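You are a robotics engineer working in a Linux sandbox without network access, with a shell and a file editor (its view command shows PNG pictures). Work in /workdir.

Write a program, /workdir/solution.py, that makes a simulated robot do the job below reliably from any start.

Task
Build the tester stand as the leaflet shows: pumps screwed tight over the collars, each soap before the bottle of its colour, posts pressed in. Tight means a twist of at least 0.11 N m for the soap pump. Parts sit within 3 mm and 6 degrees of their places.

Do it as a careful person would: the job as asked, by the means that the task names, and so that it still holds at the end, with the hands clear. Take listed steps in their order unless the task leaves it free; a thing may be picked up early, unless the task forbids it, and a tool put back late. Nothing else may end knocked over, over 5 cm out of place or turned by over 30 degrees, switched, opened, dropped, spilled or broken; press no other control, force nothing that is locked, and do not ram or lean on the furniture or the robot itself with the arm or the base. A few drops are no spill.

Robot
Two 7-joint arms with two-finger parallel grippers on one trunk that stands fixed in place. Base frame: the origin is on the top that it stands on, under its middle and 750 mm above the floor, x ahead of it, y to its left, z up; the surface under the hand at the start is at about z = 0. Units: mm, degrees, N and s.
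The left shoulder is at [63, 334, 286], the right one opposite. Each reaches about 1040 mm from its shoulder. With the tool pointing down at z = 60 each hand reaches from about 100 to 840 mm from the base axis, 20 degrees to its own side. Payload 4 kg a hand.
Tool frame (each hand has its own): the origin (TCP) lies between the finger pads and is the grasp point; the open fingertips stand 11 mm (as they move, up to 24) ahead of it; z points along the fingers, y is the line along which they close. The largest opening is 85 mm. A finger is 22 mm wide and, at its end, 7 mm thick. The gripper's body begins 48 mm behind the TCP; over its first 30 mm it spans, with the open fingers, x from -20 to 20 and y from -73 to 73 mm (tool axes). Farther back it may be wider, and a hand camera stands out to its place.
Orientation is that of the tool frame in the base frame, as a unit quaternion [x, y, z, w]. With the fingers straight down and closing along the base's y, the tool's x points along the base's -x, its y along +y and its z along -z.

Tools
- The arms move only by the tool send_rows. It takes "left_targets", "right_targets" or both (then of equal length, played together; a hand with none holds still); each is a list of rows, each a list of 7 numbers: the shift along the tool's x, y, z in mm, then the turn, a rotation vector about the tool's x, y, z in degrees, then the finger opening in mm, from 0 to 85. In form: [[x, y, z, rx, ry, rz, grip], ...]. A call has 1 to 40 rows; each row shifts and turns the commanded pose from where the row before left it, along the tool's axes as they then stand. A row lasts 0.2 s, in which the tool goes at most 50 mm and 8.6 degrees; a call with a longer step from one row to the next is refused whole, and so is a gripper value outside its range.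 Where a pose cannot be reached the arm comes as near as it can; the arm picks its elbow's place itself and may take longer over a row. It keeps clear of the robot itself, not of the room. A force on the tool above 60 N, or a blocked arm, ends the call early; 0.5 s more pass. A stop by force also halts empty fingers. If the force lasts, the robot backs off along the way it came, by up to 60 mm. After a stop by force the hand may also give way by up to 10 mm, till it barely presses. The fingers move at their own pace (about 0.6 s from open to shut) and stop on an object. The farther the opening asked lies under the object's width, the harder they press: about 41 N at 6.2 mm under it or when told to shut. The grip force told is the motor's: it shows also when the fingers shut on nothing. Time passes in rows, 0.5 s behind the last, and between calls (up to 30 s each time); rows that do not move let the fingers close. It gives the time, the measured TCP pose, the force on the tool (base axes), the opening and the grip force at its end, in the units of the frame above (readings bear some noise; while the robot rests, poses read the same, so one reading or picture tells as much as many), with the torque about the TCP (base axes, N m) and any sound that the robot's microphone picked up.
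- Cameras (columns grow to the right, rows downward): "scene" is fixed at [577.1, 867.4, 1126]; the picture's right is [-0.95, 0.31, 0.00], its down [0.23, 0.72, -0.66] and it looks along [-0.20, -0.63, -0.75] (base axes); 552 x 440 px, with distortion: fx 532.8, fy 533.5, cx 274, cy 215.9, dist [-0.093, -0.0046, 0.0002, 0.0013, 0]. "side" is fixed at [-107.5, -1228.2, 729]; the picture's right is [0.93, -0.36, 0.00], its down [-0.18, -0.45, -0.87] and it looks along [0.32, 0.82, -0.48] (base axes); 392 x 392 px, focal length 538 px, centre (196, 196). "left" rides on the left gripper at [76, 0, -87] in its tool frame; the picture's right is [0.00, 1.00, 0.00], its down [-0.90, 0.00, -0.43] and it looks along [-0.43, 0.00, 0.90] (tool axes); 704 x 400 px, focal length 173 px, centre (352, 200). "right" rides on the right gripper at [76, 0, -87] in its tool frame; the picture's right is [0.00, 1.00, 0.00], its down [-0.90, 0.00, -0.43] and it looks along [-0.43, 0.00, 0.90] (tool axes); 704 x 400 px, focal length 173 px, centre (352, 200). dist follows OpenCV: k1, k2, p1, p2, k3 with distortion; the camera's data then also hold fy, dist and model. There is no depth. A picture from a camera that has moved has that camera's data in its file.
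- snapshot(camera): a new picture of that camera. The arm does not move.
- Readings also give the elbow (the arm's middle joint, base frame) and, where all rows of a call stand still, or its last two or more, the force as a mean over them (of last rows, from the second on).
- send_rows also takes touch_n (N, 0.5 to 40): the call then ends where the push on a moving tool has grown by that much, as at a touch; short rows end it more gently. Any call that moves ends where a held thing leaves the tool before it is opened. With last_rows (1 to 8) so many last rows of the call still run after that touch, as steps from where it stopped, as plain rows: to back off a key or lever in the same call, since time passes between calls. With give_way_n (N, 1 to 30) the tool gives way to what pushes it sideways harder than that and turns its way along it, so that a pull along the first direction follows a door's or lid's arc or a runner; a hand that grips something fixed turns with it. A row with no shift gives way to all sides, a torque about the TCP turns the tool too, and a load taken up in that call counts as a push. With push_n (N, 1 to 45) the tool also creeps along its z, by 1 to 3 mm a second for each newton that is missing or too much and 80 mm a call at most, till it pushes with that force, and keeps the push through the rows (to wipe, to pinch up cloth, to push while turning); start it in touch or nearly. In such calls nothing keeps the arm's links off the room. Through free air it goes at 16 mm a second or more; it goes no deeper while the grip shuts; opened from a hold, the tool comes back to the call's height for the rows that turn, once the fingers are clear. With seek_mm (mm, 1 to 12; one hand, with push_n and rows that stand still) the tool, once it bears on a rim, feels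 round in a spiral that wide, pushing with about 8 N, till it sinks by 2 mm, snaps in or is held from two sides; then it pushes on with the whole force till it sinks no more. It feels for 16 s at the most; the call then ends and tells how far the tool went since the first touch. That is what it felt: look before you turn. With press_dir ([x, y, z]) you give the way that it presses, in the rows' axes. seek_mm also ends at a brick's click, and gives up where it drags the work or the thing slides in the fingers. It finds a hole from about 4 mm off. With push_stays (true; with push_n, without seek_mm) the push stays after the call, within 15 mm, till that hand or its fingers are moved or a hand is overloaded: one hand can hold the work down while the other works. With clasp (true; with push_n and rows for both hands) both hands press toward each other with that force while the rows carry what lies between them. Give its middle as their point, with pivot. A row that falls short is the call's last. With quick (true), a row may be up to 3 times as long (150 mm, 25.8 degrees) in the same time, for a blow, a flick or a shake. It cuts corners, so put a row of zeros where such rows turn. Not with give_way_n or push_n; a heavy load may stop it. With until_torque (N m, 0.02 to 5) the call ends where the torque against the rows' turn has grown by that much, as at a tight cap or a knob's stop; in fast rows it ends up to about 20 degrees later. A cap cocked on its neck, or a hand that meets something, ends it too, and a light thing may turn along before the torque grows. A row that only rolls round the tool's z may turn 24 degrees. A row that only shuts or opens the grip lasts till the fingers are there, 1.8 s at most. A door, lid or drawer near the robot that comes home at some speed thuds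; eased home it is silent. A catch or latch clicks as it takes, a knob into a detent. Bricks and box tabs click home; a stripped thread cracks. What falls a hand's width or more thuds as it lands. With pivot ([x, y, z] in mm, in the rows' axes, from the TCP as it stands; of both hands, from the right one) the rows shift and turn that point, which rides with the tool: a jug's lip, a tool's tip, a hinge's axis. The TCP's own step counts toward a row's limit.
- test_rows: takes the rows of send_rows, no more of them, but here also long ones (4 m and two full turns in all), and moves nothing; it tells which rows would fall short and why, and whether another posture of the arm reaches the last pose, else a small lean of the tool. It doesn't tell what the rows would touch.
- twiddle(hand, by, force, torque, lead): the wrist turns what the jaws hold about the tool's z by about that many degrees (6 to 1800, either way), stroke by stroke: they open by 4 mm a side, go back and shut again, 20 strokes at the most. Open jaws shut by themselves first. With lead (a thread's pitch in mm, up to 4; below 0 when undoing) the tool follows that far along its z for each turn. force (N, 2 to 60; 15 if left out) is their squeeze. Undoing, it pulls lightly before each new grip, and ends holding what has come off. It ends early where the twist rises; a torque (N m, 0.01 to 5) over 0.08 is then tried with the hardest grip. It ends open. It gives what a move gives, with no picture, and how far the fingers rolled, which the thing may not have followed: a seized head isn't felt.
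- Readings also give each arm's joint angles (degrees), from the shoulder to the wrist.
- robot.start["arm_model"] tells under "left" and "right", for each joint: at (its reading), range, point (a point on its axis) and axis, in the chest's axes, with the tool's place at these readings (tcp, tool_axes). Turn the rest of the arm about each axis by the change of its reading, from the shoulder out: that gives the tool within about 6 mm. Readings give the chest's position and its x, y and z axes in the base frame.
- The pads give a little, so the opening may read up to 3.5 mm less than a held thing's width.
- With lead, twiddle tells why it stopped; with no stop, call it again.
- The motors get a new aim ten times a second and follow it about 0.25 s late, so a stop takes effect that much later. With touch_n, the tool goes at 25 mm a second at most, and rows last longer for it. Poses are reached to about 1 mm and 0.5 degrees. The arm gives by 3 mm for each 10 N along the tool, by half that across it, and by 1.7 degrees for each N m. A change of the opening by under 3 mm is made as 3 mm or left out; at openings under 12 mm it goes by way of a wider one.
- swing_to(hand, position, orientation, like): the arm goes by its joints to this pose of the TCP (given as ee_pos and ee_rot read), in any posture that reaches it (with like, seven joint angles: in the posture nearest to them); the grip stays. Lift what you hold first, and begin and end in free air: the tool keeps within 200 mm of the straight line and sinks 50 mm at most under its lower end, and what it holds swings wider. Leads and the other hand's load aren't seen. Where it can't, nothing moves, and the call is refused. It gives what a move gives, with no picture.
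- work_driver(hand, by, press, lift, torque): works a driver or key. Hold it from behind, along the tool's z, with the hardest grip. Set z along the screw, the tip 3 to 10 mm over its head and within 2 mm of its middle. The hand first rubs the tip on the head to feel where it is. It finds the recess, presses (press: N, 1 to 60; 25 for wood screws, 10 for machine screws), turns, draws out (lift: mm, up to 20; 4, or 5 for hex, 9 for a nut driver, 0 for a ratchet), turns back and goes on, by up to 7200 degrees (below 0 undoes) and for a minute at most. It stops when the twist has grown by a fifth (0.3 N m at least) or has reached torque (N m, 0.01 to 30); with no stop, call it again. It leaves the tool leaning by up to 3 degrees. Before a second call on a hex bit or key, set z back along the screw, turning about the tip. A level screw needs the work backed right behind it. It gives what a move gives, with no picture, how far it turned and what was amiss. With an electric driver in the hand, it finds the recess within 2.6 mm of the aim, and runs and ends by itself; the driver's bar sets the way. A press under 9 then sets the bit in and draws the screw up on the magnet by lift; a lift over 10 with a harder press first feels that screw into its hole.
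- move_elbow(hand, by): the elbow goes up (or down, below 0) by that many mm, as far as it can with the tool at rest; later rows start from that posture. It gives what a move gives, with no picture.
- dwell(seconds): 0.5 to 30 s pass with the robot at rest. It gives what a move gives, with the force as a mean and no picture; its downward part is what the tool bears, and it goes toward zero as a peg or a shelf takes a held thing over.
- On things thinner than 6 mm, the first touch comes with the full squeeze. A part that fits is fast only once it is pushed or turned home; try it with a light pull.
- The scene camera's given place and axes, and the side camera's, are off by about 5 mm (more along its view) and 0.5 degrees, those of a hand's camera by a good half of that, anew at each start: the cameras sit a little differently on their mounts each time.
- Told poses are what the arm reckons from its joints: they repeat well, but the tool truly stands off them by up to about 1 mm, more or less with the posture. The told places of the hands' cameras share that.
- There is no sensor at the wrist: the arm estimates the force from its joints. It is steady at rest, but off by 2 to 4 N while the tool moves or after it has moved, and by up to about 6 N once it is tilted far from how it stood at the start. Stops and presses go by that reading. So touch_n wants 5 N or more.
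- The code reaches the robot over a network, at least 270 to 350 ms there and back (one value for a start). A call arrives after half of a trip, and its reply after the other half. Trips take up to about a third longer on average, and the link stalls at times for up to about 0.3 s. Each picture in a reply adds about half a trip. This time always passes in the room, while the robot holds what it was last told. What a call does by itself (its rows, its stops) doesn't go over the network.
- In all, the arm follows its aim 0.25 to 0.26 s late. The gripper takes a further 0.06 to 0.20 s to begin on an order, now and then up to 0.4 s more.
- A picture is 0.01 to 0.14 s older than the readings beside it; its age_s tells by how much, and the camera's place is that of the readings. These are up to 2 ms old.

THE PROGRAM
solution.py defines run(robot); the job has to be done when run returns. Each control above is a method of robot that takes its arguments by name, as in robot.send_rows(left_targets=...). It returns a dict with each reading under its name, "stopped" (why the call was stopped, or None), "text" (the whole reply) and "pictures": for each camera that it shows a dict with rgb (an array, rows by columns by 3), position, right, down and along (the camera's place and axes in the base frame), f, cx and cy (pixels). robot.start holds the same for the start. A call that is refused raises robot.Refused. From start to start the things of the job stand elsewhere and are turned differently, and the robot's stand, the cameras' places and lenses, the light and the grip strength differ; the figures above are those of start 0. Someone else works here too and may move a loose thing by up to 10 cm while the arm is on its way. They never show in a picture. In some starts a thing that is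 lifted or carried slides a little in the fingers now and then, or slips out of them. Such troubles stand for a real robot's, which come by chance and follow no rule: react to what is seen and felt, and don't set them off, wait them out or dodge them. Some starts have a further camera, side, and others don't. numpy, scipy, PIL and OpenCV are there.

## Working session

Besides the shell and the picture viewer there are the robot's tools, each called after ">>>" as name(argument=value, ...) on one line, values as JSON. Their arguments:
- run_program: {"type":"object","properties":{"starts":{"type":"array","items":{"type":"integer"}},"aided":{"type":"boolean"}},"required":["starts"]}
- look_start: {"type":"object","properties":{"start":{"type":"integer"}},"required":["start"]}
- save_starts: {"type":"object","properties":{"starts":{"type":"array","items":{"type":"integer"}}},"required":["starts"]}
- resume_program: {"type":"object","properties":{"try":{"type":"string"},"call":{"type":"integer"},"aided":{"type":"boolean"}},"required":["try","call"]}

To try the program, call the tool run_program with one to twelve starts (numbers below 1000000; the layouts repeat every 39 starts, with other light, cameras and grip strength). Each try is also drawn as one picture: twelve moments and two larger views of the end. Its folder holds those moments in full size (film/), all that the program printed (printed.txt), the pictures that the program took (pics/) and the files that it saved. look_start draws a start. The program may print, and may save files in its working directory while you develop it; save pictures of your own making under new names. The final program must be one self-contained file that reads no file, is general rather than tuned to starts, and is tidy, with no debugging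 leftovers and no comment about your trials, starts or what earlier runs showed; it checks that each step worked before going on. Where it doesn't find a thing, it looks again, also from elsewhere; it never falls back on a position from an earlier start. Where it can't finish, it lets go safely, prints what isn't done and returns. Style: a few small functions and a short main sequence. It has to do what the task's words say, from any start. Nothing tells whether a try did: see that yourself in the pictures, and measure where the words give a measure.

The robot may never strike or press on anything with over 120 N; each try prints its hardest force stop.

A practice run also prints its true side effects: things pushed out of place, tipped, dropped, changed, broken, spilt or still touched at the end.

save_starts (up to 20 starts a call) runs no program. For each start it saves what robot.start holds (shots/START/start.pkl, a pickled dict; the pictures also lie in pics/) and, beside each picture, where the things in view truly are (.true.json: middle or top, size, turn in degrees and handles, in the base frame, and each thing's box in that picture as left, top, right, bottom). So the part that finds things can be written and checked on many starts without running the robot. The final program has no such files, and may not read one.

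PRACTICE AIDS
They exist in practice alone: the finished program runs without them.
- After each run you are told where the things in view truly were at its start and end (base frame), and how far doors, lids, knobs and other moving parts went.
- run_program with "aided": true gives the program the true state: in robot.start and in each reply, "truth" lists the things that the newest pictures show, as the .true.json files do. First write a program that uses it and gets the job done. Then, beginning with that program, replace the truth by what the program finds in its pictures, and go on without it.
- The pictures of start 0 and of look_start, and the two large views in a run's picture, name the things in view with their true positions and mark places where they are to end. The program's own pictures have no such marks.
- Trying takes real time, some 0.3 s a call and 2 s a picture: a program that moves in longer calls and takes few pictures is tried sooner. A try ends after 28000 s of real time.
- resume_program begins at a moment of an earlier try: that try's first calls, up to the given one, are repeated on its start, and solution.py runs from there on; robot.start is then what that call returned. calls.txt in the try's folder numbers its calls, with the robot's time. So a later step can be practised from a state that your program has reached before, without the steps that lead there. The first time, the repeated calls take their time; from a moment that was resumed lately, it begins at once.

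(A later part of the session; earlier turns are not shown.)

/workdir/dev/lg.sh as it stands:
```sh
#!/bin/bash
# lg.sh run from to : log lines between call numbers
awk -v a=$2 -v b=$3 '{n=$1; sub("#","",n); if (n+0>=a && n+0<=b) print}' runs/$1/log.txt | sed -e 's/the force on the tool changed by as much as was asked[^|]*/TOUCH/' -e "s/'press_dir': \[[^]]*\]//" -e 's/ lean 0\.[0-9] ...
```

```bash
cd /workdir && n=$(grep "STEP dish at \[-106" runs/025_start7/log.txt | head -1 | sed 's/^#\([0-9]*\).*/\1/'); dev/lg.sh 025_start7 $((n+5)) $((n+17)) 190; grep -h "sits dish\|sits .*soap" runs/025_start7/log.txt | cut -c1-150; echo; grep -h " short " runs/025_start*/log.txt | awk '{printf "%s/%s ", $5, $6} END{print ""}'
```

```text
 432 t1454 l [190.0 -134.0 115.2 yaw -47.9 lean 5.1] w65.2 F[0.5 0.2 1.4] q3 -13 q7 -31 
 433 t1459 l T8 [191.4 -133.7 27.9 yaw -50.4 lean 5.1] w64.7 F[ 0.1 -1. 1.5] q3 -12 q7 -30 
 434 t1461 l [191.2 -133.5 28.0 yaw -50.2 lean 4.9] w56.0 F[ 0.6 -0.4 2. ] q3 -11 q7 -31 
 435 t1464 l T9 [190.6 -133.7 72.6 yaw -50.2 lean 4.9] w56.0 F[-0.1 1.2 0.2] q3 -12 q7 -30 
 436 t1468 l [335.5 88.9 104.1 yaw 29.0 lean 5.3] w56.0 F[ 0.8 -0.4 0.7] q3 6 q7 -56 
 437 l look
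#437 t1468 hold dish 0.50 ERR [-0.9 -1.2 0.2] tilt 0 [-0. -0.1 0.1] 0.00
#437 t1468 track 0.90 [-0.2 0.1] ERR [ 0.4 -0.5 0. ] tilt 0 0.03
 438 t1472 l T8 [334.3 89.5 55.1 yaw 29.4 lean 4.8] w56.0 F[ 0.5 -0.9 0.9] q3 4 q7 -55 
 439 l look
#439 t1472 hold dish 0.45 ERR [-0.9 -1.6 -0.3] tilt 0 [-0. -0.1 0.6] 0.01
#439 t1472 track 0.96 [-0.1 0.1] ERR [ 0.6 -0.4 0. ] tilt 0 -0.06
 440 t1475 l T6 [333.7 88.9 42.6 yaw 29.4 lean 4.9] w56.0 F[-1.3 0.1 3.4] q3 4 q7 -54 stopped in row 8 (left hand): TOUCH
 441 t1476 l {'push_n': 10} [333.7 88.9 42.5 yaw 29.3 lean 4.9] w56.0 F[-3.1 -1.1 9.6] q3 4 q7 -54 
#441 t1476 short 2.61 2.51 [-1. -0.7]
 442 t1478 l [333.7 88.9 42.6 yaw 29.3 lean 4.8] w62.7 F[0.9 0.1 1.7] q3 4 q7 -54 
 443 t1480 l [334.2 89.9 100.4 yaw 29.3 lean 4.7] w63.3 F[ 2.2 -0.1 1.1] q3 6 q7 -57 
 444 l look
#444 t1480 track 0.89 [ 0.2 -0.1] ERR [ 0.5 -0.6 0. ] tilt 0 0.04
#444 t1480 sits dish 1.00 ERR [ 0.1 -0.3 -1. ] tilt 7 0.47 2.10 0.54 [-0.4 -0.2 2. ]
#444 t1480 STEP dish at [-34, -62] [320.6 -302.7 0.0 yaw 38.0] [0.3 1. ] inf None
#444 t1480 c117 sits dish 1.00 ERR [ 0.1 -0.3 -1. ] tilt 7 0.47 2.10 0.54 [-0.4 -0.2  2. ]
#461 t1524 c123 sits dish 1.00 ERR [-0.6 -0.9  2. ] tilt 0 0.48 2.90 0.28 [ 0.3 -2.1  2. ]
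#479 t1576 c128 sits dish 1.00 ERR [-1.8 -0.3  1.4] tilt 0 0.47 1.82 0.33 [ 1.  -0.7  1.4]
#496 t1620 c133 sits yellow soap 0.91 ERR [-0.1 -0.1 -2.3] tilt 6 0.28 0.85 0.23 [-0.  -0.4  0.7]
#515 t1676 c139 sits pink soap 0.95 ERR [-0.8 -0.5 -0.6] tilt 0 0.27 1.11 0.14 [ 0.2 -0.9 -0.6]
#532 t1716 c144 sits teal soap 0.81 ERR [-0.8  1.1  0.7] tilt 0 0.25 2.01 0.12 [-1.4  1.2  0.7]

-0.10/-0.10 0.80/0.70 22.10/0.60 21.70/0.20 0.20/0.00 0.00/-0.10 5.61/5.61 3.68/3.68 -0.64/-0.64 -0.00/-0.10 -0.00/-0.00 4.24/0.34 -0.10/-0.30 0.50/0.50 0.20/-0.20 -1.74/-1.94 3.73/3.53 23.00/1.70 0.70/0.70 -0.00/-0.10 0.30/0.20 -0.10/-0.10 -0.10/-0.10 -0.30/-0.40 0.00/-0.10 -0.22/-0.22 4.87/4.87 0.40/0.40 4.80/2.30 0.10/-0.10 -0.30/-0.40 0.10/-0.00 -0.30/-0.50 0.30/0.10 -0.30/-0.40 26.00/5.20 4.75/4.55 0.20/0.10 -0.10/-0.10 -0.10/-0.20 -0.00/-0.00 0.10/0.10 0.20/0.10 -0.30/-0.40 -2.07/-2.07 -1.01/-1.01 4.56/4.56 4.50/0.00 0.70/-0.20 4.30/2.30 0.10/-0.20 0.20/-0.10 0.10/-0.30 -2.47/-2.57 63.91/63.51 24.16/2.26 0.10/0.10 0.30/0.10 -0.20/-0.30 -0.39/-0.29 -0.10/-0.10 0.40/0.30 -1.23/-1.23 -0.46/-0.46 -0.63/-0.63 2.10/2.00 -0.00/-0.20 -0.30/-0.40 0.00/-0.20 0.10/-0.30 0.10/-0.00 -0.20/-0.30 5.31/4.81 4.93/4.73 0.30/0.30 0.20/0.10 -0.09/-0.09 0.10/0.10 -0.10/-0.20 0.10/0.00 -0.30/-0.40 5.17/5.17 5.80/5.80 -1.37/-1.37 0.30/0.20 -0.00/-0.10 2.40/2.10 2.66/2.56 0.50/0.50 0.70/0.60 -0.29/-0.39 4.62/4.52 1.40/1.30 -0.00/-0.10 0.00/-0.10 20.90/0.20 0.30/0.20 -0.10/-0.20 0.10/-0.00 0.30/0.10 -0.75/-0.75 -0.37/-0.37 5.05/5.05 0.00/-0.20 -0.20/-0.40 0.20/0.00 0.00/-0.10 -0.20/-0.30 0.60/0.40 -0.30/-0.50 24.49/4.29 1.20/1.00 -0.10/-0.20 0.30/0.10 0.00/0.00 0.10/0.10 0.30/0.20 -0.10/-0.20 -0.10/-0.20 -2.13/-2.13 5.32/5.32 0.41/0.41 4.10/2.30 0.30/0.20 0.10/0.00 0.10/-0.10 3.33/3.13 0.40/0.30 0.20/-0.00 4.46/4.26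 23.94/3.64 -0.00/-0.00 -0.20/-0.20 -0.00/-0.10 0.10/0.00 0.00/-0.10 0.10/-0.10 0.40/0.30 1.40/1.40 -0.97/-0.97 -0.30/-0.30 -0.00/-0.10 2.05/1.85 0.30/0.20 0.30/0.10 0.40/0.10 21.10/-0.20 1.40/1.30 1.30/0.80 0.10/0.10 0.01/-0.09 0.30/0.20 -0.20/-0.30 -0.10/-0.10 -0.40/-0.50 -0.40/-0.50 4.62/4.62 5.36/5.36 3.78/3.78 0.30/0.20 -1.80/-1.80 0.80/0.80 -0.00/-0.10 0.40/0.40 1.10/1.00 0.20/0.00 3.50/3.30 3.41/3.21 0.30/0.30 0.50/0.30 0.10/-0.10 0.30/0.10 0.10/-0.10 0.30/0.20 20.80/-0.20 5.36/5.36 4.79/4.79 -0.43/-0.43 2.61/2.51 0.00/-0.20 -0.20/-0.30 4.20/4.00 0.70/0.50 1.40/1.30 0.10/0.00 4.67/4.47 25.35/4.95 -0.00/-0.00 0.40/0.20 0.30/0.20 -0.10/-0.20 -0.10/-0.20 -0.10/-0.20 0.10/0.00 3.84/3.84 -0.27/-0.27 4.71/4.71 -0.10/-0.20 -0.10/-0.30 1.90/1.80 0.80/0.70 1.79/1.59 1.90/1.70 0.40/0.30 21.80/1.10 21.70/22.00 1.30/1.10 0.20/0.10 
```

```bash
cd /workdir && dev/lg.sh 025_start15 556 622 190 | grep -v "look$"
```

```text
 556 t1798 r [376.3 -225.3 69.6 yaw 48.5 lean 5.2] w47.2 F[ 0.2 -1.1 -0.4] q3 2 q7 26 
 557 t1800 r [376.8 -224.4 126.0 yaw 48.5 lean 5.1] w47.2 F[ 2.4 -0.7 -0.1] q3 2 q7 26 
#558 t1800 track 0.74 [-0.1 -0. ] ERR [ 1.2 0.8 -0. ] tilt 0 -0.05
#558 t1800 sits holder 0.87 ERR [ 0.3 -0.2 28.5] tilt 0 0.72 0.23 2.04 [-1.7 1.2 0.1]
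#558 t1800 STEP post at [-100, 79] [436.9 105.8 4.0 yaw 88.1] [0.1 0.1] inf None
 559 t1807 r [437.0 105.5 273.6 yaw 87.7] w85.0 F[ 1.8 -1.5 -0.7] q3 -10 q7 35 
#560 t1807 find post 0.18 [437.2 103.5 4.0 yaw 87.0] moved 2.32 1
#560 t1807 plan post [437.2 103.2 4.0 yaw 86.5] 0.05 right [437.2 103.2 143.2 yaw 86.5] [424.5 -10.0 149.2 yaw 93.2] 16
 561 t1810 r [508.0 98.9 218.0 yaw 86.9] w85.0 F[ 1.3 -0.1 0.6] q3 -9 q7 40 
 563 t1813 r [366.8 108.1 193.2 yaw 86.9] w85.0 F[ 1.4 0. -1. ] q3 -11 q7 27 
 565 t1816 r [437.5 102.4 193.2 yaw 85.9] w85.0 F[ 1.7 -1.1 -0.3] q3 -10 q7 32 
#566 t1816 find post 0.10 [461.0 -151.6 13.8 yaw 94.1 lean 91.1] moved 256.01 9
#566 t1816 plan post [460.5 -151.2 13.1 yaw 94.0 lean 91.0] inf None None None None
#566 t1816 TROUBLE post at [-100, 79] no hand gets at the post 
 567 t1818 r [437.4 102.6 193.4 yaw 86.0] w85.0 F[ 1.7 -1.1 -0.1] q3 -10 q7 32 
 568 t1820 r [437.5 103.2 253.4 yaw 86.0] w85.0 F[ 1.1 -1.2 -1.6] q3 -10 q7 33 
#568 t1820 STEP post at [-100, 79] [438.3 150.8 4.0 yaw 89.6] [inf 0.1] inf None
 569 t1824 r [438.1 150.1 273.1 yaw 89.6] w85.0 F[ 0.7 -1. -0.9] q3 -11 q7 34 
#570 t1824 find post 0.15 [438.9 149.7 4.0 yaw 88.5] moved 1.20 1
#570 t1824 plan post [438.9 149.6 4.0 yaw 88.0] 0.05 right [438.9 149.6 143.2 yaw 88.0] [424.5 -10.0 149.2 yaw 93.2] 16
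 571 t1827 r [508.9 147.9 217.4 yaw 88.1] w85.0 F[ 1.5 -0.7 -0.3] q3 -10 q7 38 
 573 t1830 r [368.3 151.5 193.9 yaw 88.1] w85.0 F[ 1.2 -1.3 -1.2] q3 -10 q7 26 
 575 t1833 r [439.4 149.3 192.6 yaw 88.2] w85.0 F[ 1.6 -1.7 -0.1] q3 -10 q7 33 
#576 t1833 find post 0.12 [438.4 150.5 4.0 yaw 87.3] moved 1.01 9
#576 t1833 plan post [438.5 149.9 4.0 yaw 87.6] 0.05 right [438.5 149.9 143.2 yaw 87.6] [424.5 -10.0 149.2 yaw 93.2] 16
 577 t1836 r [439.3 149.1 192.7 yaw 88.2] w25.7 F[ 1.4 -1.1 -0.6] q3 -10 q7 33 
 578 t1839 r T8 [438.5 150.8 143.9 yaw 87.7] w25.7 F[ 0. -1.5 -0.4] q3 -9 q7 32 
 579 t1840 r [438.4 150.7 143.8 yaw 87.7] w16.0 F[-0.1 -1.5 -0.2] q3 -9 q7 32 
 580 t1846 r T9 [438.4 150.4 242.8 yaw 87.7] w16.0 F[ 1.7 -0.6 -1.4] q3 -10 q7 32 
 581 t1849 r [424.1 -6.1 233.5 yaw 92.8 lean 1.7] w16.0 F[2.1 4.4 1.8] q3 -13 q7 46 
#582 t1849 hold post 0.29 [-0. -0. 3.7] 0.02
#582 t1849 track 0.60 [3.2 0.6] ERR [ 2. -2.4 -0. ] tilt 0 -0.18
 583 t1852 r T8 [425.2 -15.3 210.9 yaw 93.5] w16.0 F[1.6 0.7 1.1] q3 -13 q7 47 stopped in row 9 (right hand): TOUCH
#584 t1852 hold post 0.23 [-0. -0. -3.8] 0.00
#584 t1852 track 0.49 [-0.3 0.1] ERR [ 2.1 -2.2 -0. ] tilt 0 -0.05
 585 t1854 r T6 [425.5 -13.5 210.0 yaw 92.8] w16.0 F[ 1.9 1.5 -0.1] q3 -13 q7 46 stopped in row 4 (right hand): TOUCH
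 586 t1856 r {'push_n': 10} [426.0 -14.2 209.6 yaw 92.9] w16.0 F[-0.7 -0.8 8.7] q3 -13 q7 46 
#586 t1856 short 63.91 63.51 [ 0.4 -1.5]
 587 t1858 r T9 [426.1 -13.7 210.0 yaw 93.0] w16.0 F[ 0. 0.4 -0.1] q3 -13 q7 46 stopped in row 3 (right hand): TOUCH
#587 t1858 TROUBLE post at [-100, 79] the post does not come up 
 588 t1861 r T9 [426.1 -11.7 256.1 yaw 92.8] w16.0 F[-0.1 1.5 0.3] q3 -13 q7 46 
 589 t1864 r [279.9 154.2 172.5 yaw 59.9] w16.0 F[ 0.3 -0.6 -0.3] q3 -7 q7 -9 
#590 t1864 hold post 0.25 [-0. 0. -2.6] 0.00
 591 t1868 r T6 [280.8 155.3 127.8 yaw 59.9] w16.0 F[ 1. -1.9 -0.9] q3 -7 q7 -10 
 592 t1869 r [280.7 155.3 128.1 yaw 59.9] w22.6 F[ 1.2 -1.8 -0.5] q3 -7 q7 -10 
 593 t1871 r [280.1 155.9 188.8 yaw 59.9] w22.6 F[ 1.1 -1.4 -0.8] q3 -7 q7 -9 
 594 t1872 r [280.2 155.9 188.5 yaw 59.9] w30.8 F[ 1.2 -1.3 -0.6] q3 -7 q7 -9 
 595 t1874 r [280.3 155.6 248.7 yaw 59.9] w30.8 F[ 1.6 -1.3 -0.9] q3 -8 q7 -9 
#595 t1874 STEP post at [-100, 79] [280.0 155.0 0.0 yaw 60.0] [inf 0.2] inf None
 596 t1878 r [280.2 154.7 268.5 yaw 59.9] w85.0 F[ 1.4 -1.2 -1.4] q3 -8 q7 -9 
#597 t1878 find post 0.38 [268.8 73.5 7.8 yaw 64.2 lean 90.8] moved 82.66 7
#597 t1878 plan post [268.9 73.8 9.2 yaw 64.2 lean 91.3] 9.32 left [324.9 190.2 30.1 yaw -116.0 lean 21.3] [401.7 -14.7 138.7 yaw 3.0 lean 110.0] 22
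 598 t1887 r [166.9 -715.6 344.8 yaw -74.9] w85.0 F[ 2.3 -0.7 0.2] q3 44 q7 10 
 599 t1895 l [260.6 220.8 79.0 yaw -116.0 lean 21.4] w85.0 F[ 0.7 0.4 -2.7] q3 -35 q7 120 
 601 t1898 l [388.3 160.0 124.2 yaw -116.1 lean 21.3] w85.0 F[ 0.1 -0.2 -0.3] q3 -32 q7 106 
 603 t1900 l [324.7 190.0 115.0 yaw -116.2 lean 21.4] w85.0 F[-0.1 0.3 0.1] q3 -36 q7 112 
#604 t1900 find post 0.35 [267.5 72.0 9.5 yaw 64.4 lean 90.6] moved 2.27 1
#604 t1900 plan post [267.6 72.0 9.3 yaw 64.4 lean 90.4] 8.55 left [323.5 188.1 32.3 yaw -115.5 lean 20.4] [401.7 -14.7 138.7 yaw 3.0 lean 110.0] 22
 605 t1903 l [324.6 190.0 115.0 yaw -116.1 lean 21.3] w32.4 F[ 0. 0.2 -0.1] q3 -36 q7 112 
 606 t1907 l T8 [323.1 188.7 30.9 yaw -115.7 lean 20.4] w32.4 F[ 1.5 0.3 -1. ] q3 -28 q7 111 
 607 t1909 l [323.3 188.8 31.1 yaw -115.7 lean 20.3] w21.8 F[ 1.3 0.2 -0.5] q3 -28 q7 111 
 608 t1915 l T9 [324.1 188.6 130.5 yaw -115.7 lean 20.3] w21.8 F[ 1.7 0.4 -1.5] q3 -34 q7 111 
 609 t1922 l [404.2 -13.2 202.9 yaw 3.3 lean 110.2] w21.8 F[-0.2 0.5 0. ] q3 -26 q7 19 
#610 t1922 hold post 0.55 [0.1 0. 0.5] -0.13
#610 t1922 track 0.91 [-1.4 -3.7] ERR [-1.8 -1.3 -0. ] tilt 0 0.05
 611 t1925 l T8 [399.3 -13.5 173.0 yaw 2.8 lean 109.8] w21.8 F[ 0.9 1.7 -1.1] q3 -24 q7 13 
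#612 t1925 hold post 0.33 [0. 0.1 0.5] -0.02
#612 t1925 track 1.00 [-0.2 -0. ] ERR [-1.8 -1.1 -0. ] tilt 0 -0.01
 613 t1928 l T6 [399.4 -13.1 163.4 yaw 3.3 lean 109.7] w21.8 F[ 1.3 1.2 -0.4] q3 -24 q7 13 stopped in row 7 (left hand): TOUCH
 614 t1930 l {'push_n': 10} [399.2 -13.0 142.7 yaw 3.3 lean 109.7] w21.8 F[ 0.9 0.9 -0.4] q3 -23 q7 10 
 615 t1931 l {'push_n': 10} [399.2 -13.1 141.5 yaw 3.4 lean 109.5] w21.8 F[-1.6 2.5 9.7] q3 -23 q7 9 
#615 t1931 short 24.16 2.26 [0.2 0.2]
 616 t1933 l {'push_n': 28} [400.6 -12.9 140.8 yaw 3.4 lean 108.2] w21.8 F[-3. 3.2 27. ] q3 -22 q7 8 
 617 t1935 l {'push_n': 40} [401.1 -13.1 140.0 yaw 3.7 lean 106.9] w21.8 F[-4.2 5.3 39.8] q3 -21 q7 7 
 618 t1937 l [400.7 -15.5 134.0 yaw 3.2 lean 110.2] w28.9 F[-0.8 0.6 28.9] q3 -23 q7 9 
 619 t1939 l [398.3 -14.4 178.7 yaw 3.2 lean 109.8] w28.9 F[ 0.5 0.4 -1.7] q3 -24 q7 15 
#619 t1939 STEP post at [100, 79] [460.5 -151.2 13.1 yaw 94.0 lean 91.0] [inf] inf None
#619 t1939 TROUBLE post at [100, 79] no hand gets at the post 
 620 t1944 l [398.4 -14.4 178.6 yaw 3.2 lean 109.8] w36.7 F[ 0.5 0.5 -1.7] q3 -24 q7 15 
 621 t1946 l [397.9 -14.1 238.4 yaw 3.2 lean 109.8] w36.7 F[ 2.3 0. -2.2] q3 -26 q7 24 
#621 t1946 STEP post at [100, 79] [460.5 -151.2 13.1 yaw 94.0 lean 91.0] [inf] inf None
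#621 t1946 TROUBLE post at [100, 79] no hand gets at the post 
 622 t1950 l [398.0 -14.0 238.3 yaw 3.2 lean 109.8] w44.9 F[ 2.4 0. -2.2] q3 -26 q7 24 
```

```bash
cd /workdir; wc -l src/*.py; cat src/a_head.py src/b_view.py src/c_things.py
```

```text
   67 src/a_head.py
  143 src/b_view.py
  143 src/c_things.py
  106 src/d_fit.py
   94 src/d_search.py
  143 src/e_arm.py
  204 src/f_plan.py
  235 src/g_world.py
  446 src/h_job.py
 1581 total
"""Builds the tester stand of the leaflet with two arms. Units: mm, degrees, N."""
from collections import namedtuple
from contextlib import suppress
from functools import cache

import cv2
import numpy as np
from scipy.ndimage import gaussian_filter1d
from scipy.spatial import ConvexHull
from scipy.spatial.transform import Rotation

HANDS = ("left", "right")
UP = np.array([0.0, 0.0, 1.0])
FAR = 1e4
inv, norm = np.linalg.inv, np.linalg.norm


class Trouble(Exception):
    """A step did not work."""


# ---------------------------------------------------------------- poses

def pose(position=(0, 0, 0), yaw=0.0, pitch=0.0, roll=0.0):
    """A 4 x 4 pose; it turns about z, then about the new y, then about the new z."""
    T = np.eye(4)
    T[:3, :3] = Rotation.from_euler("ZYZ", [yaw, pitch, roll], degrees=True).as_matrix()
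    T[:3, 3] = position
    return T


def shifted(T, shift):
    T = T.copy()
    T[..., :3, 3] += shift
    return T


def twist(x):
    """The pose for a shift x[:3] and a rotation vector x[3:]."""
    x = np.array(x, float)
    T = np.tile(np.eye(4), x.shape[:-1] + (1, 1))
    T[..., :3, :3] = Rotation.from_rotvec(x[..., 3:], degrees=True).as_matrix()
    T[..., :3, 3] = x[..., :3]
    return T


def apply(T, points):
    """The points moved by a pose, or by each of a stack of poses."""
    return points @ np.swapaxes(T[..., :3, :3], -1, -2) + (T[:3, 3] if T.ndim == 2 else T[:, None, :3, 3])


def heading(v):
    return np.degrees(np.arctan2(v[1], v[0]))


def wrap(angle, period=360.0):
    return (angle + period / 2) % period - period / 2


def spin_of(T):
    """How far a pose is turned about z, apart from its lean."""
    return heading([T[0, 0] + T[1, 1], T[1, 0] - T[0, 1]])


def lean_of(T):
    """How far the z axis of a pose, or of each of a stack, is off the upright."""
    return np.degrees(np.arccos(np.clip(T[..., 2, 2], -1, 1)))


# ---------------------------------------------------------------- pictures

def log_colour(rgb, blur):
    """Per pixel log(G / R), log(G / B) and log(G)."""
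    L = np.log(cv2.GaussianBlur(rgb.astype("f4"), (0, 0), blur) + 4)
    return np.dstack([L[..., 1] - L[..., 0], L[..., 1] - L[..., 2], L[..., 1]])


def settle(colours, centre, radius):
    """The mode of the colours next to a guess of its hue."""
    for _ in range(5):
        near = colours[norm(colours[:, :2] - centre[:2], axis=1) < radius]
        if len(near) < 60:
            break
        centre = np.median(near, axis=0)
    return centre


def table_colour(rgb, known=None):
    """The green of the table, which serves as the white card of each picture."""
    colours = log_colour(rgb, 1.2)[::3, ::3].reshape(-1, 3)
    colours = colours[colours[:, 2] > 3.9]
    if known is None:
        grey = settle(colours, np.array([-0.02, 0.04, 5.0]), 0.07)
        known = grey + [0.16, 0.045, 0.0]
    return settle(colours, known, 0.05)


HUES = {  # hue, its tolerance, least saturation
    "wood": (113, 16, 0.22), "yellow": (101, 11, 0.3), "red": (178, 14, 0.3), "pink": (-161, 17, 0.13),
    "teal": (-1, 16, 0.3), "blue": (-48, 20, 0.25), "purple": (-105, 20, 0.2), "green": (76, 14, 0.25),
    "orange": (120, 14, 0.4),
}


def ramp(x, low, high):
    return np.clip((x - low) / (high - low), 0, 1)


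class View:
    """A picture with its camera; colours are told relative to the table's."""

    def __init__(self, data, table):
        self.rgb, self.table = data["rgb"], table
        self.scale = np.array([data["f"], data.get("fy", data["f"])])
        self.centre = np.array([data["cx"], data["cy"]]) - 0.5
        self.dist = data.get("dist")
        self.told = np.eye(4)
        self.told[:3] = np.array([data[k] for k in ("right", "down", "along", "position")]).T
        self.T = self.told
        self.colour = log_colour(self.rgb, 0.7) - table.astype("f4")
        self.shade = self.rgb.astype("f4") / np.float32(np.exp(table[2]))
        self.rim = np.pad(np.zeros(np.array(self.rgb.shape[:2]) - 8, "f4"), 4, constant_values=FAR)
        self.blind = self.rim
        self.maps = {}

    def project(self, points):
        """Pixels and depths of points."""
        p = (points - self.T[:3, 3]) @ self.T[:3, :3]
        xy = p[..., :2] / np.maximum(p[..., 2:], 1.0)
        if self.dist is not None:
            r = np.minimum((xy ** 2).sum(-1, keepdims=True), 1.0)
            xy = xy * (1 + self.dist[0] * r + self.dist[1] * r * r)
        return xy * self.scale + self.centre, p[..., 2]

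    def paint(self, image, corners, value):
        """Fills what a convex body covers in the picture."""
        depth = (corners - self.T[:3, 3]) @ self.T[:3, 2] - 10
        front, back = corners[depth > 0, None], corners[depth <= 0]
        if len(front):
            share = depth[depth > 0, None] / (depth[depth > 0, None] - depth[depth <= 0])
            cut = (front + share[..., None] * (back - front)).reshape(-1, 3)
            uv = self.project(np.vstack([front[:, 0], cut]))[0]
            cv2.fillConvexPoly(image, cv2.convexHull(np.int32(uv * 8)), float(value), shift=3)

    def mask_hand(self, opening):
        image = self.rim.copy()
        for solid in gripper(opening)[:10]:
            self.paint(image, apply(self.tool, solid.corners), FAR)
        self.blind = cv2.dilate(image, np.ones((5, 5)))

    def cover(self, things):
        """Per pixel, the height below which one of the things, or the gripper, may hide a point."""
        image = np.full(self.blind.shape, -FAR, "f4")
        bodies = [apply(thing.T, solid.corners) for thing in things for solid in thing.solids]
        for top, i in sorted((body[:, 2].max(), i) for i, body in enumerate(bodies)):
            self.paint(image, bodies[i], top)
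        return np.where(self.blind > 0, self.blind, cv2.dilate(image, np.ones((3, 3))))

    def likeness(self, colour):
        """Per pixel, from 0 to 1, how well it has this colour."""
        if colour not in self.maps:
            a, b, light = self.colour[..., 0] + 0.14, self.colour[..., 1] + 0.05, self.colour[..., 2]
            saturation = np.hypot(a, b)
            if colour in HUES:
                hue, tolerance, least = HUES[colour]
                off = np.abs(wrap(np.degrees(np.arctan2(b, a)) - hue))
                like = ramp(off, 1.3 * tolerance, 0.7 * tolerance) * ramp(saturation, 0.7 * least, 1.1 * least)
                like *= ramp(light, -2.0, -1.6)
            elif colour == "white":
                like = ramp(a, 0.1, 0.05) * ramp(saturation, 0.16, 0.11) * ramp(light, -0.9, -0.5)
            elif colour == "steel":
                like = ramp(a, 0.1, 0.05) * ramp(saturation, 0.2, 0.13)
            elif colour == "paper":
                like = ramp(a, 0.1, 0.05)
            elif colour == "dark":
                like = ramp(light, -0.15, -0.35)
            elif colour == "black":
                like = ramp(light, -0.6, -1.0) * ramp(saturation, 0.32, 0.22)
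            else:
                like = ramp(light, -0.3, -0.6) * ramp(b, -0.15, -0.08) * ramp(saturation, 0.5, 0.4)
            self.maps[colour] = like.astype("f4")
        return self.maps[colour]

    def table_mask(self):
        c = cv2.GaussianBlur(self.colour, (0, 0), 1.0)
        mask = (np.hypot(c[..., 0], c[..., 1]) < 0.065) & (c[..., 2] > -1.0)
        return mask.astype("u1")


def read(image, uv, blend=cv2.INTER_LINEAR):
    """The image's values at a 2-d array of pixel places."""
    return cv2.remap(image, uv.astype("f4"), None, blend, borderMode=cv2.BORDER_REPLICATE)


def find_table(views):
    """The table's frame: the origin in its right corner at the wall, x into the wall."""
    grid = np.dstack([*np.mgrid[-600:1200:5.0, -1200:1200:5.0], np.zeros((360, 480))])
    seen = np.zeros(grid.shape[:2], "u1")
    for view in views:
        mask = cv2.morphologyEx(view.table_mask(), cv2.MORPH_OPEN, np.ones((5, 5)))
        seen |= read(mask * (view.blind == 0), view.project(grid)[0])
    _, labels, stats, _ = cv2.connectedComponentsWithStats(cv2.dilate(seen, np.ones((5, 5))))
    points = grid[(seen > 0) & (stats[labels, 4] > 1500)]

    def limits(yaw):
        return np.percentile(apply(pose(yaw=-yaw), points[::3]), [0.1, 99.9], axis=0)

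    yaw = min(np.arange(-80, 80, 0.5), key=lambda a: np.ptp(limits(a)[:, 0]))
    low, high = limits(yaw)
    return pose(yaw=yaw) @ pose([high[0], low[1], 0])


# ---------------------------------------------------------------- shapes

def circle(radius, z, x=0.0, y=0.0, n=32):
    a = np.linspace(0, 2 * np.pi, n, endpoint=False)
    return np.c_[x + radius * np.cos(a), y + radius * np.sin(a), np.full(n, z)]


def rectangle(half_x, half_y, z, x=0.0, y=0.0):
    return np.array([[1, 1, 0], [-1, 1, 0], [-1, -1, 0], [1, -1, 0]]) * [half_x, half_y, 0] + [x, y, z]


def spread(a, b, spacing):
    """Arrays from a to b, both included, whose points lie at most that far apart."""
    return np.linspace(a, b, int(np.max(norm(b - a, axis=-1)) / spacing) + 2)


class Solid:
    """A convex body between a lower and an upper rim; bevel breaks its edges."""

    def __init__(self, low, high, bevel=0.0):
        self.rims = np.array([low, high])
        self.centre = self.rims.mean((0, 1))
        cuts = 1 - np.eye(3) if len(low) == 4 else np.array([[0, 0, 1], [1, 1, 0]])
        self.corners = np.unique(np.vstack([self.inset(bevel * cut) for cut in cuts]).reshape(-1, 3), axis=0)
        self.planes = np.unique(ConvexHull(self.corners).equations.round(5), axis=0)

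    def inset(self, cut):
        middle = np.concatenate([self.rims.mean(1, keepdims=True)[..., :2], np.full((2, 1, 1), self.centre[2])], -1)
        half = np.abs(self.rims - middle).max(1, keepdims=True)
        return middle + (self.rims - middle) * np.maximum(half - cut, 0.3) / half

    def skin(self, cut, spacing):
        """Points on the sides, which are first drawn in by cut."""
        rims = self.inset(cut)[:, ::1 if self.rims.shape[1] == 4 else 4]
        sides = [spread(rims[:, k - 1], rims[:, k], spacing)[1:] for k in range(rims.shape[1])]
        return spread(*np.vstack(sides).swapaxes(0, 1), spacing).reshape(-1, 3)

    def distance(self, points):
        return (points @ self.planes[:, :3].T + self.planes[:, 3]).max(-1)


def box(z0, z1, half_x, half_y, x=0.0, y=0.0, bevel=0.0):
    return Solid(rectangle(half_x, half_y, z0, x, y), rectangle(half_x, half_y, z1, x, y), bevel)


def cylinder(z0, z1, radius, bevel=0.0):
    return Solid(circle(radius, z0), circle(radius, z1), bevel)


SHAPES = {
    "base": [box(0, 20, 155, 102), box(0, 36, 155, 58.5, y=43.5)],
    "bottle": [box(0, 70, 20, 20, bevel=2), cylinder(70, 92, 10.8)],
    "collar": [cylinder(0, 10, 19, 0.5)],
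    "pump": [cylinder(0, 17, 14.4, 0.7), cylinder(17, 30, 4.2), cylinder(30, 40.5, 10, 0.8),
             box(32, 37, 7.5, 3.3, x=16), cylinder(-18.5, 0, 5.6, 0.8), cylinder(-71.5, -18, 2.3)],
    "dish": [cylinder(0, 18, 27.6, 1)],
    "soap": [cylinder(0, 22, 19.5, 2.5)],
    "holder": [cylinder(57, 61, 20), cylinder(61, 74, 13)],
    "post": [box(90, 140, 11, 8), box(0, 90, 11, 8)],
    "sign": [box(0, 62, 125, 1.5)],
    "foot": [box(0, 5, 40, 20), box(0, 24, 40, 8)],
    "rack": [box(80, 86, 132, 22), box(0, 4, 132, 28), box(0, 86, 2, 22, x=130), box(0, 86, 2, 22, x=-130)],
    "leaflet": [box(0, 3, 100, 210), Solid(rectangle(100, 210, 3), rectangle(2, 210, 264, x=46))],
    "wall": [box(0, 1200, 150, 1400, x=150, y=800)],
    "carton": [box(0, 52, 37.5, 15)],
    "flag": [box(0, 24, 8, 11), box(24, 64, 1.5, 4), box(64, 104, 1.5, 19)],
    "column": [cylinder(0, 230, 48), cylinder(230, 650, 60)],
    "arm": [box(320, 800, 290, 75, x=220)],
    "mast": [cylinder(0, 55, 52), box(55, 102, 95, 34, x=-38),
             Solid(rectangle(25, 18, 100, x=-15), rectangle(30, 18, 900, x=-125))],
    "pads": [box(-25.8, 9.5, 10.25, 3.5, y=y) for y in (-46.3, 46.3)],
}
COLOURS = {"base": "wood", "collar": "red", "pump": "white", "dish": "white", "holder": "steel", "post": "black",
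           "sign": "slate", "foot": "blue", "rack": "blue", "leaflet": "paper", "flag": "yellow", "pads": "dark"}
RIMS = {
    "base": [rectangle(20.7, 20.7, 34.4, x, 19) for x in (-106, -34, 38)]
    + [rectangle(11.4, 8.4, 34.4, x, 79) for x in (-100, 100)]
    + [circle(20.7, 34.6, 112, 19), rectangle(32.8, 19.8, 20.2, 113, -61)],
    "bottle": [circle(8.2, 92)],
    "collar": [circle(11.9, 10)],
}


class Thing:
    """A thing with its pose T, which is None while it isn't found."""

    def __init__(self, kind, T=None, colour=None):
        self.kind, self.T, self.colour, self.solids = kind, T, colour or COLOURS.get(kind), SHAPES[kind]
        self.placed, self.last = False, None
        corners = np.vstack([solid.corners for solid in self.solids])
        self.middle = (corners.min(0) + corners.max(0)) / 2
        self.radius = norm(corners - self.middle, axis=1).max()
        spacing, gap = max(14, self.radius / 5), max(6, self.radius / 20)
        seen = self.solids[:1] if kind == "leaflet" else self.solids
        self.inner = np.vstack([solid.skin(gap / 2, spacing) for solid in seen])
        outer = np.vstack([solid.skin([-gap, -gap, 2], spacing * 1.3) for solid in seen])
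        self.outer = outer[np.min([solid.distance(outer) for solid in self.solids], axis=0) > gap / 2]
        self.skin = np.vstack([solid.skin(0, spacing) for solid in self.solids])
        if kind == "holder":  # its body is a mirror, which pictures hardly show
            self.skin = np.vstack([self.skin, circle(20, 0, n=8)])

    def __repr__(self):
        return self.kind if self.kind in COLOURS else f"{self.colour} {self.kind}"

    @property
    def centre(self):
        return apply(self.T, self.middle)

    def distance(self, points):
        local = apply(inv(self.T), points)
        return np.min([solid.distance(local) for solid in self.solids], axis=0)


def fingertip(opening):
    """How far the fingertips stand ahead of the TCP."""
    return 24.3 - 57.15 * (1 - np.cos(np.arcsin((opening / 2 - 5) / 57.15)))


@cache
def gripper(opening):
    """The hand's solids in the tool frame: eight for the fingers, two for the palm, then what stands farther back."""
    half, tip, knee = opening / 2, fingertip(opening), -60 - 0.3 * opening

    def face(z, inner, outer, half_x):
        return rectangle(half_x, (outer - inner) / 2, z, 0, (outer + inner) / 2)

    faces = [face(tip, half, half + 7.3, 11), face(tip - 36, half, half + 17, 11.5),
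             face(tip - 46, half - 1, half + 33, 16), face(knee, 8, 66 + 0.12 * opening, 20), face(-98, 0, 70, 20)]
    fingers = [Solid(a * [1, side, 1], b * [1, side, 1]) for a, b in zip(faces, faces[1:]) for side in (1, -1)]
    return fingers + [Solid(rectangle(20, 19, -48), rectangle(30, 43, -85)), cylinder(-150, -90, 40),
                      box(-128, -81, 14, 19, x=-43), Solid(rectangle(18, 20, -87, 79), rectangle(30, 20, -125, 68)),
                      box(-170, -128, 22, 48, x=60), cylinder(-350, -150, 46)]


@cache
def hand_skin(opening, width):
    """Points on the hand, with its fingertips both at the opening and nearly closed on the width."""
    solids = gripper(opening)
    tips = [solid.skin(0, 6) for solid in solids[:2] + gripper(min(width + 4, opening))[:2]]
    fronts = [solid.inset([cut, cut, 0]).reshape(-1, 3)[::3] for solid in solids[8:13] for cut in (8, 16)]
    return np.vstack(tips + fronts + [solid.skin(0, 14 if i < 13 else 30) for i, solid in enumerate(solids) if i > 1])
```

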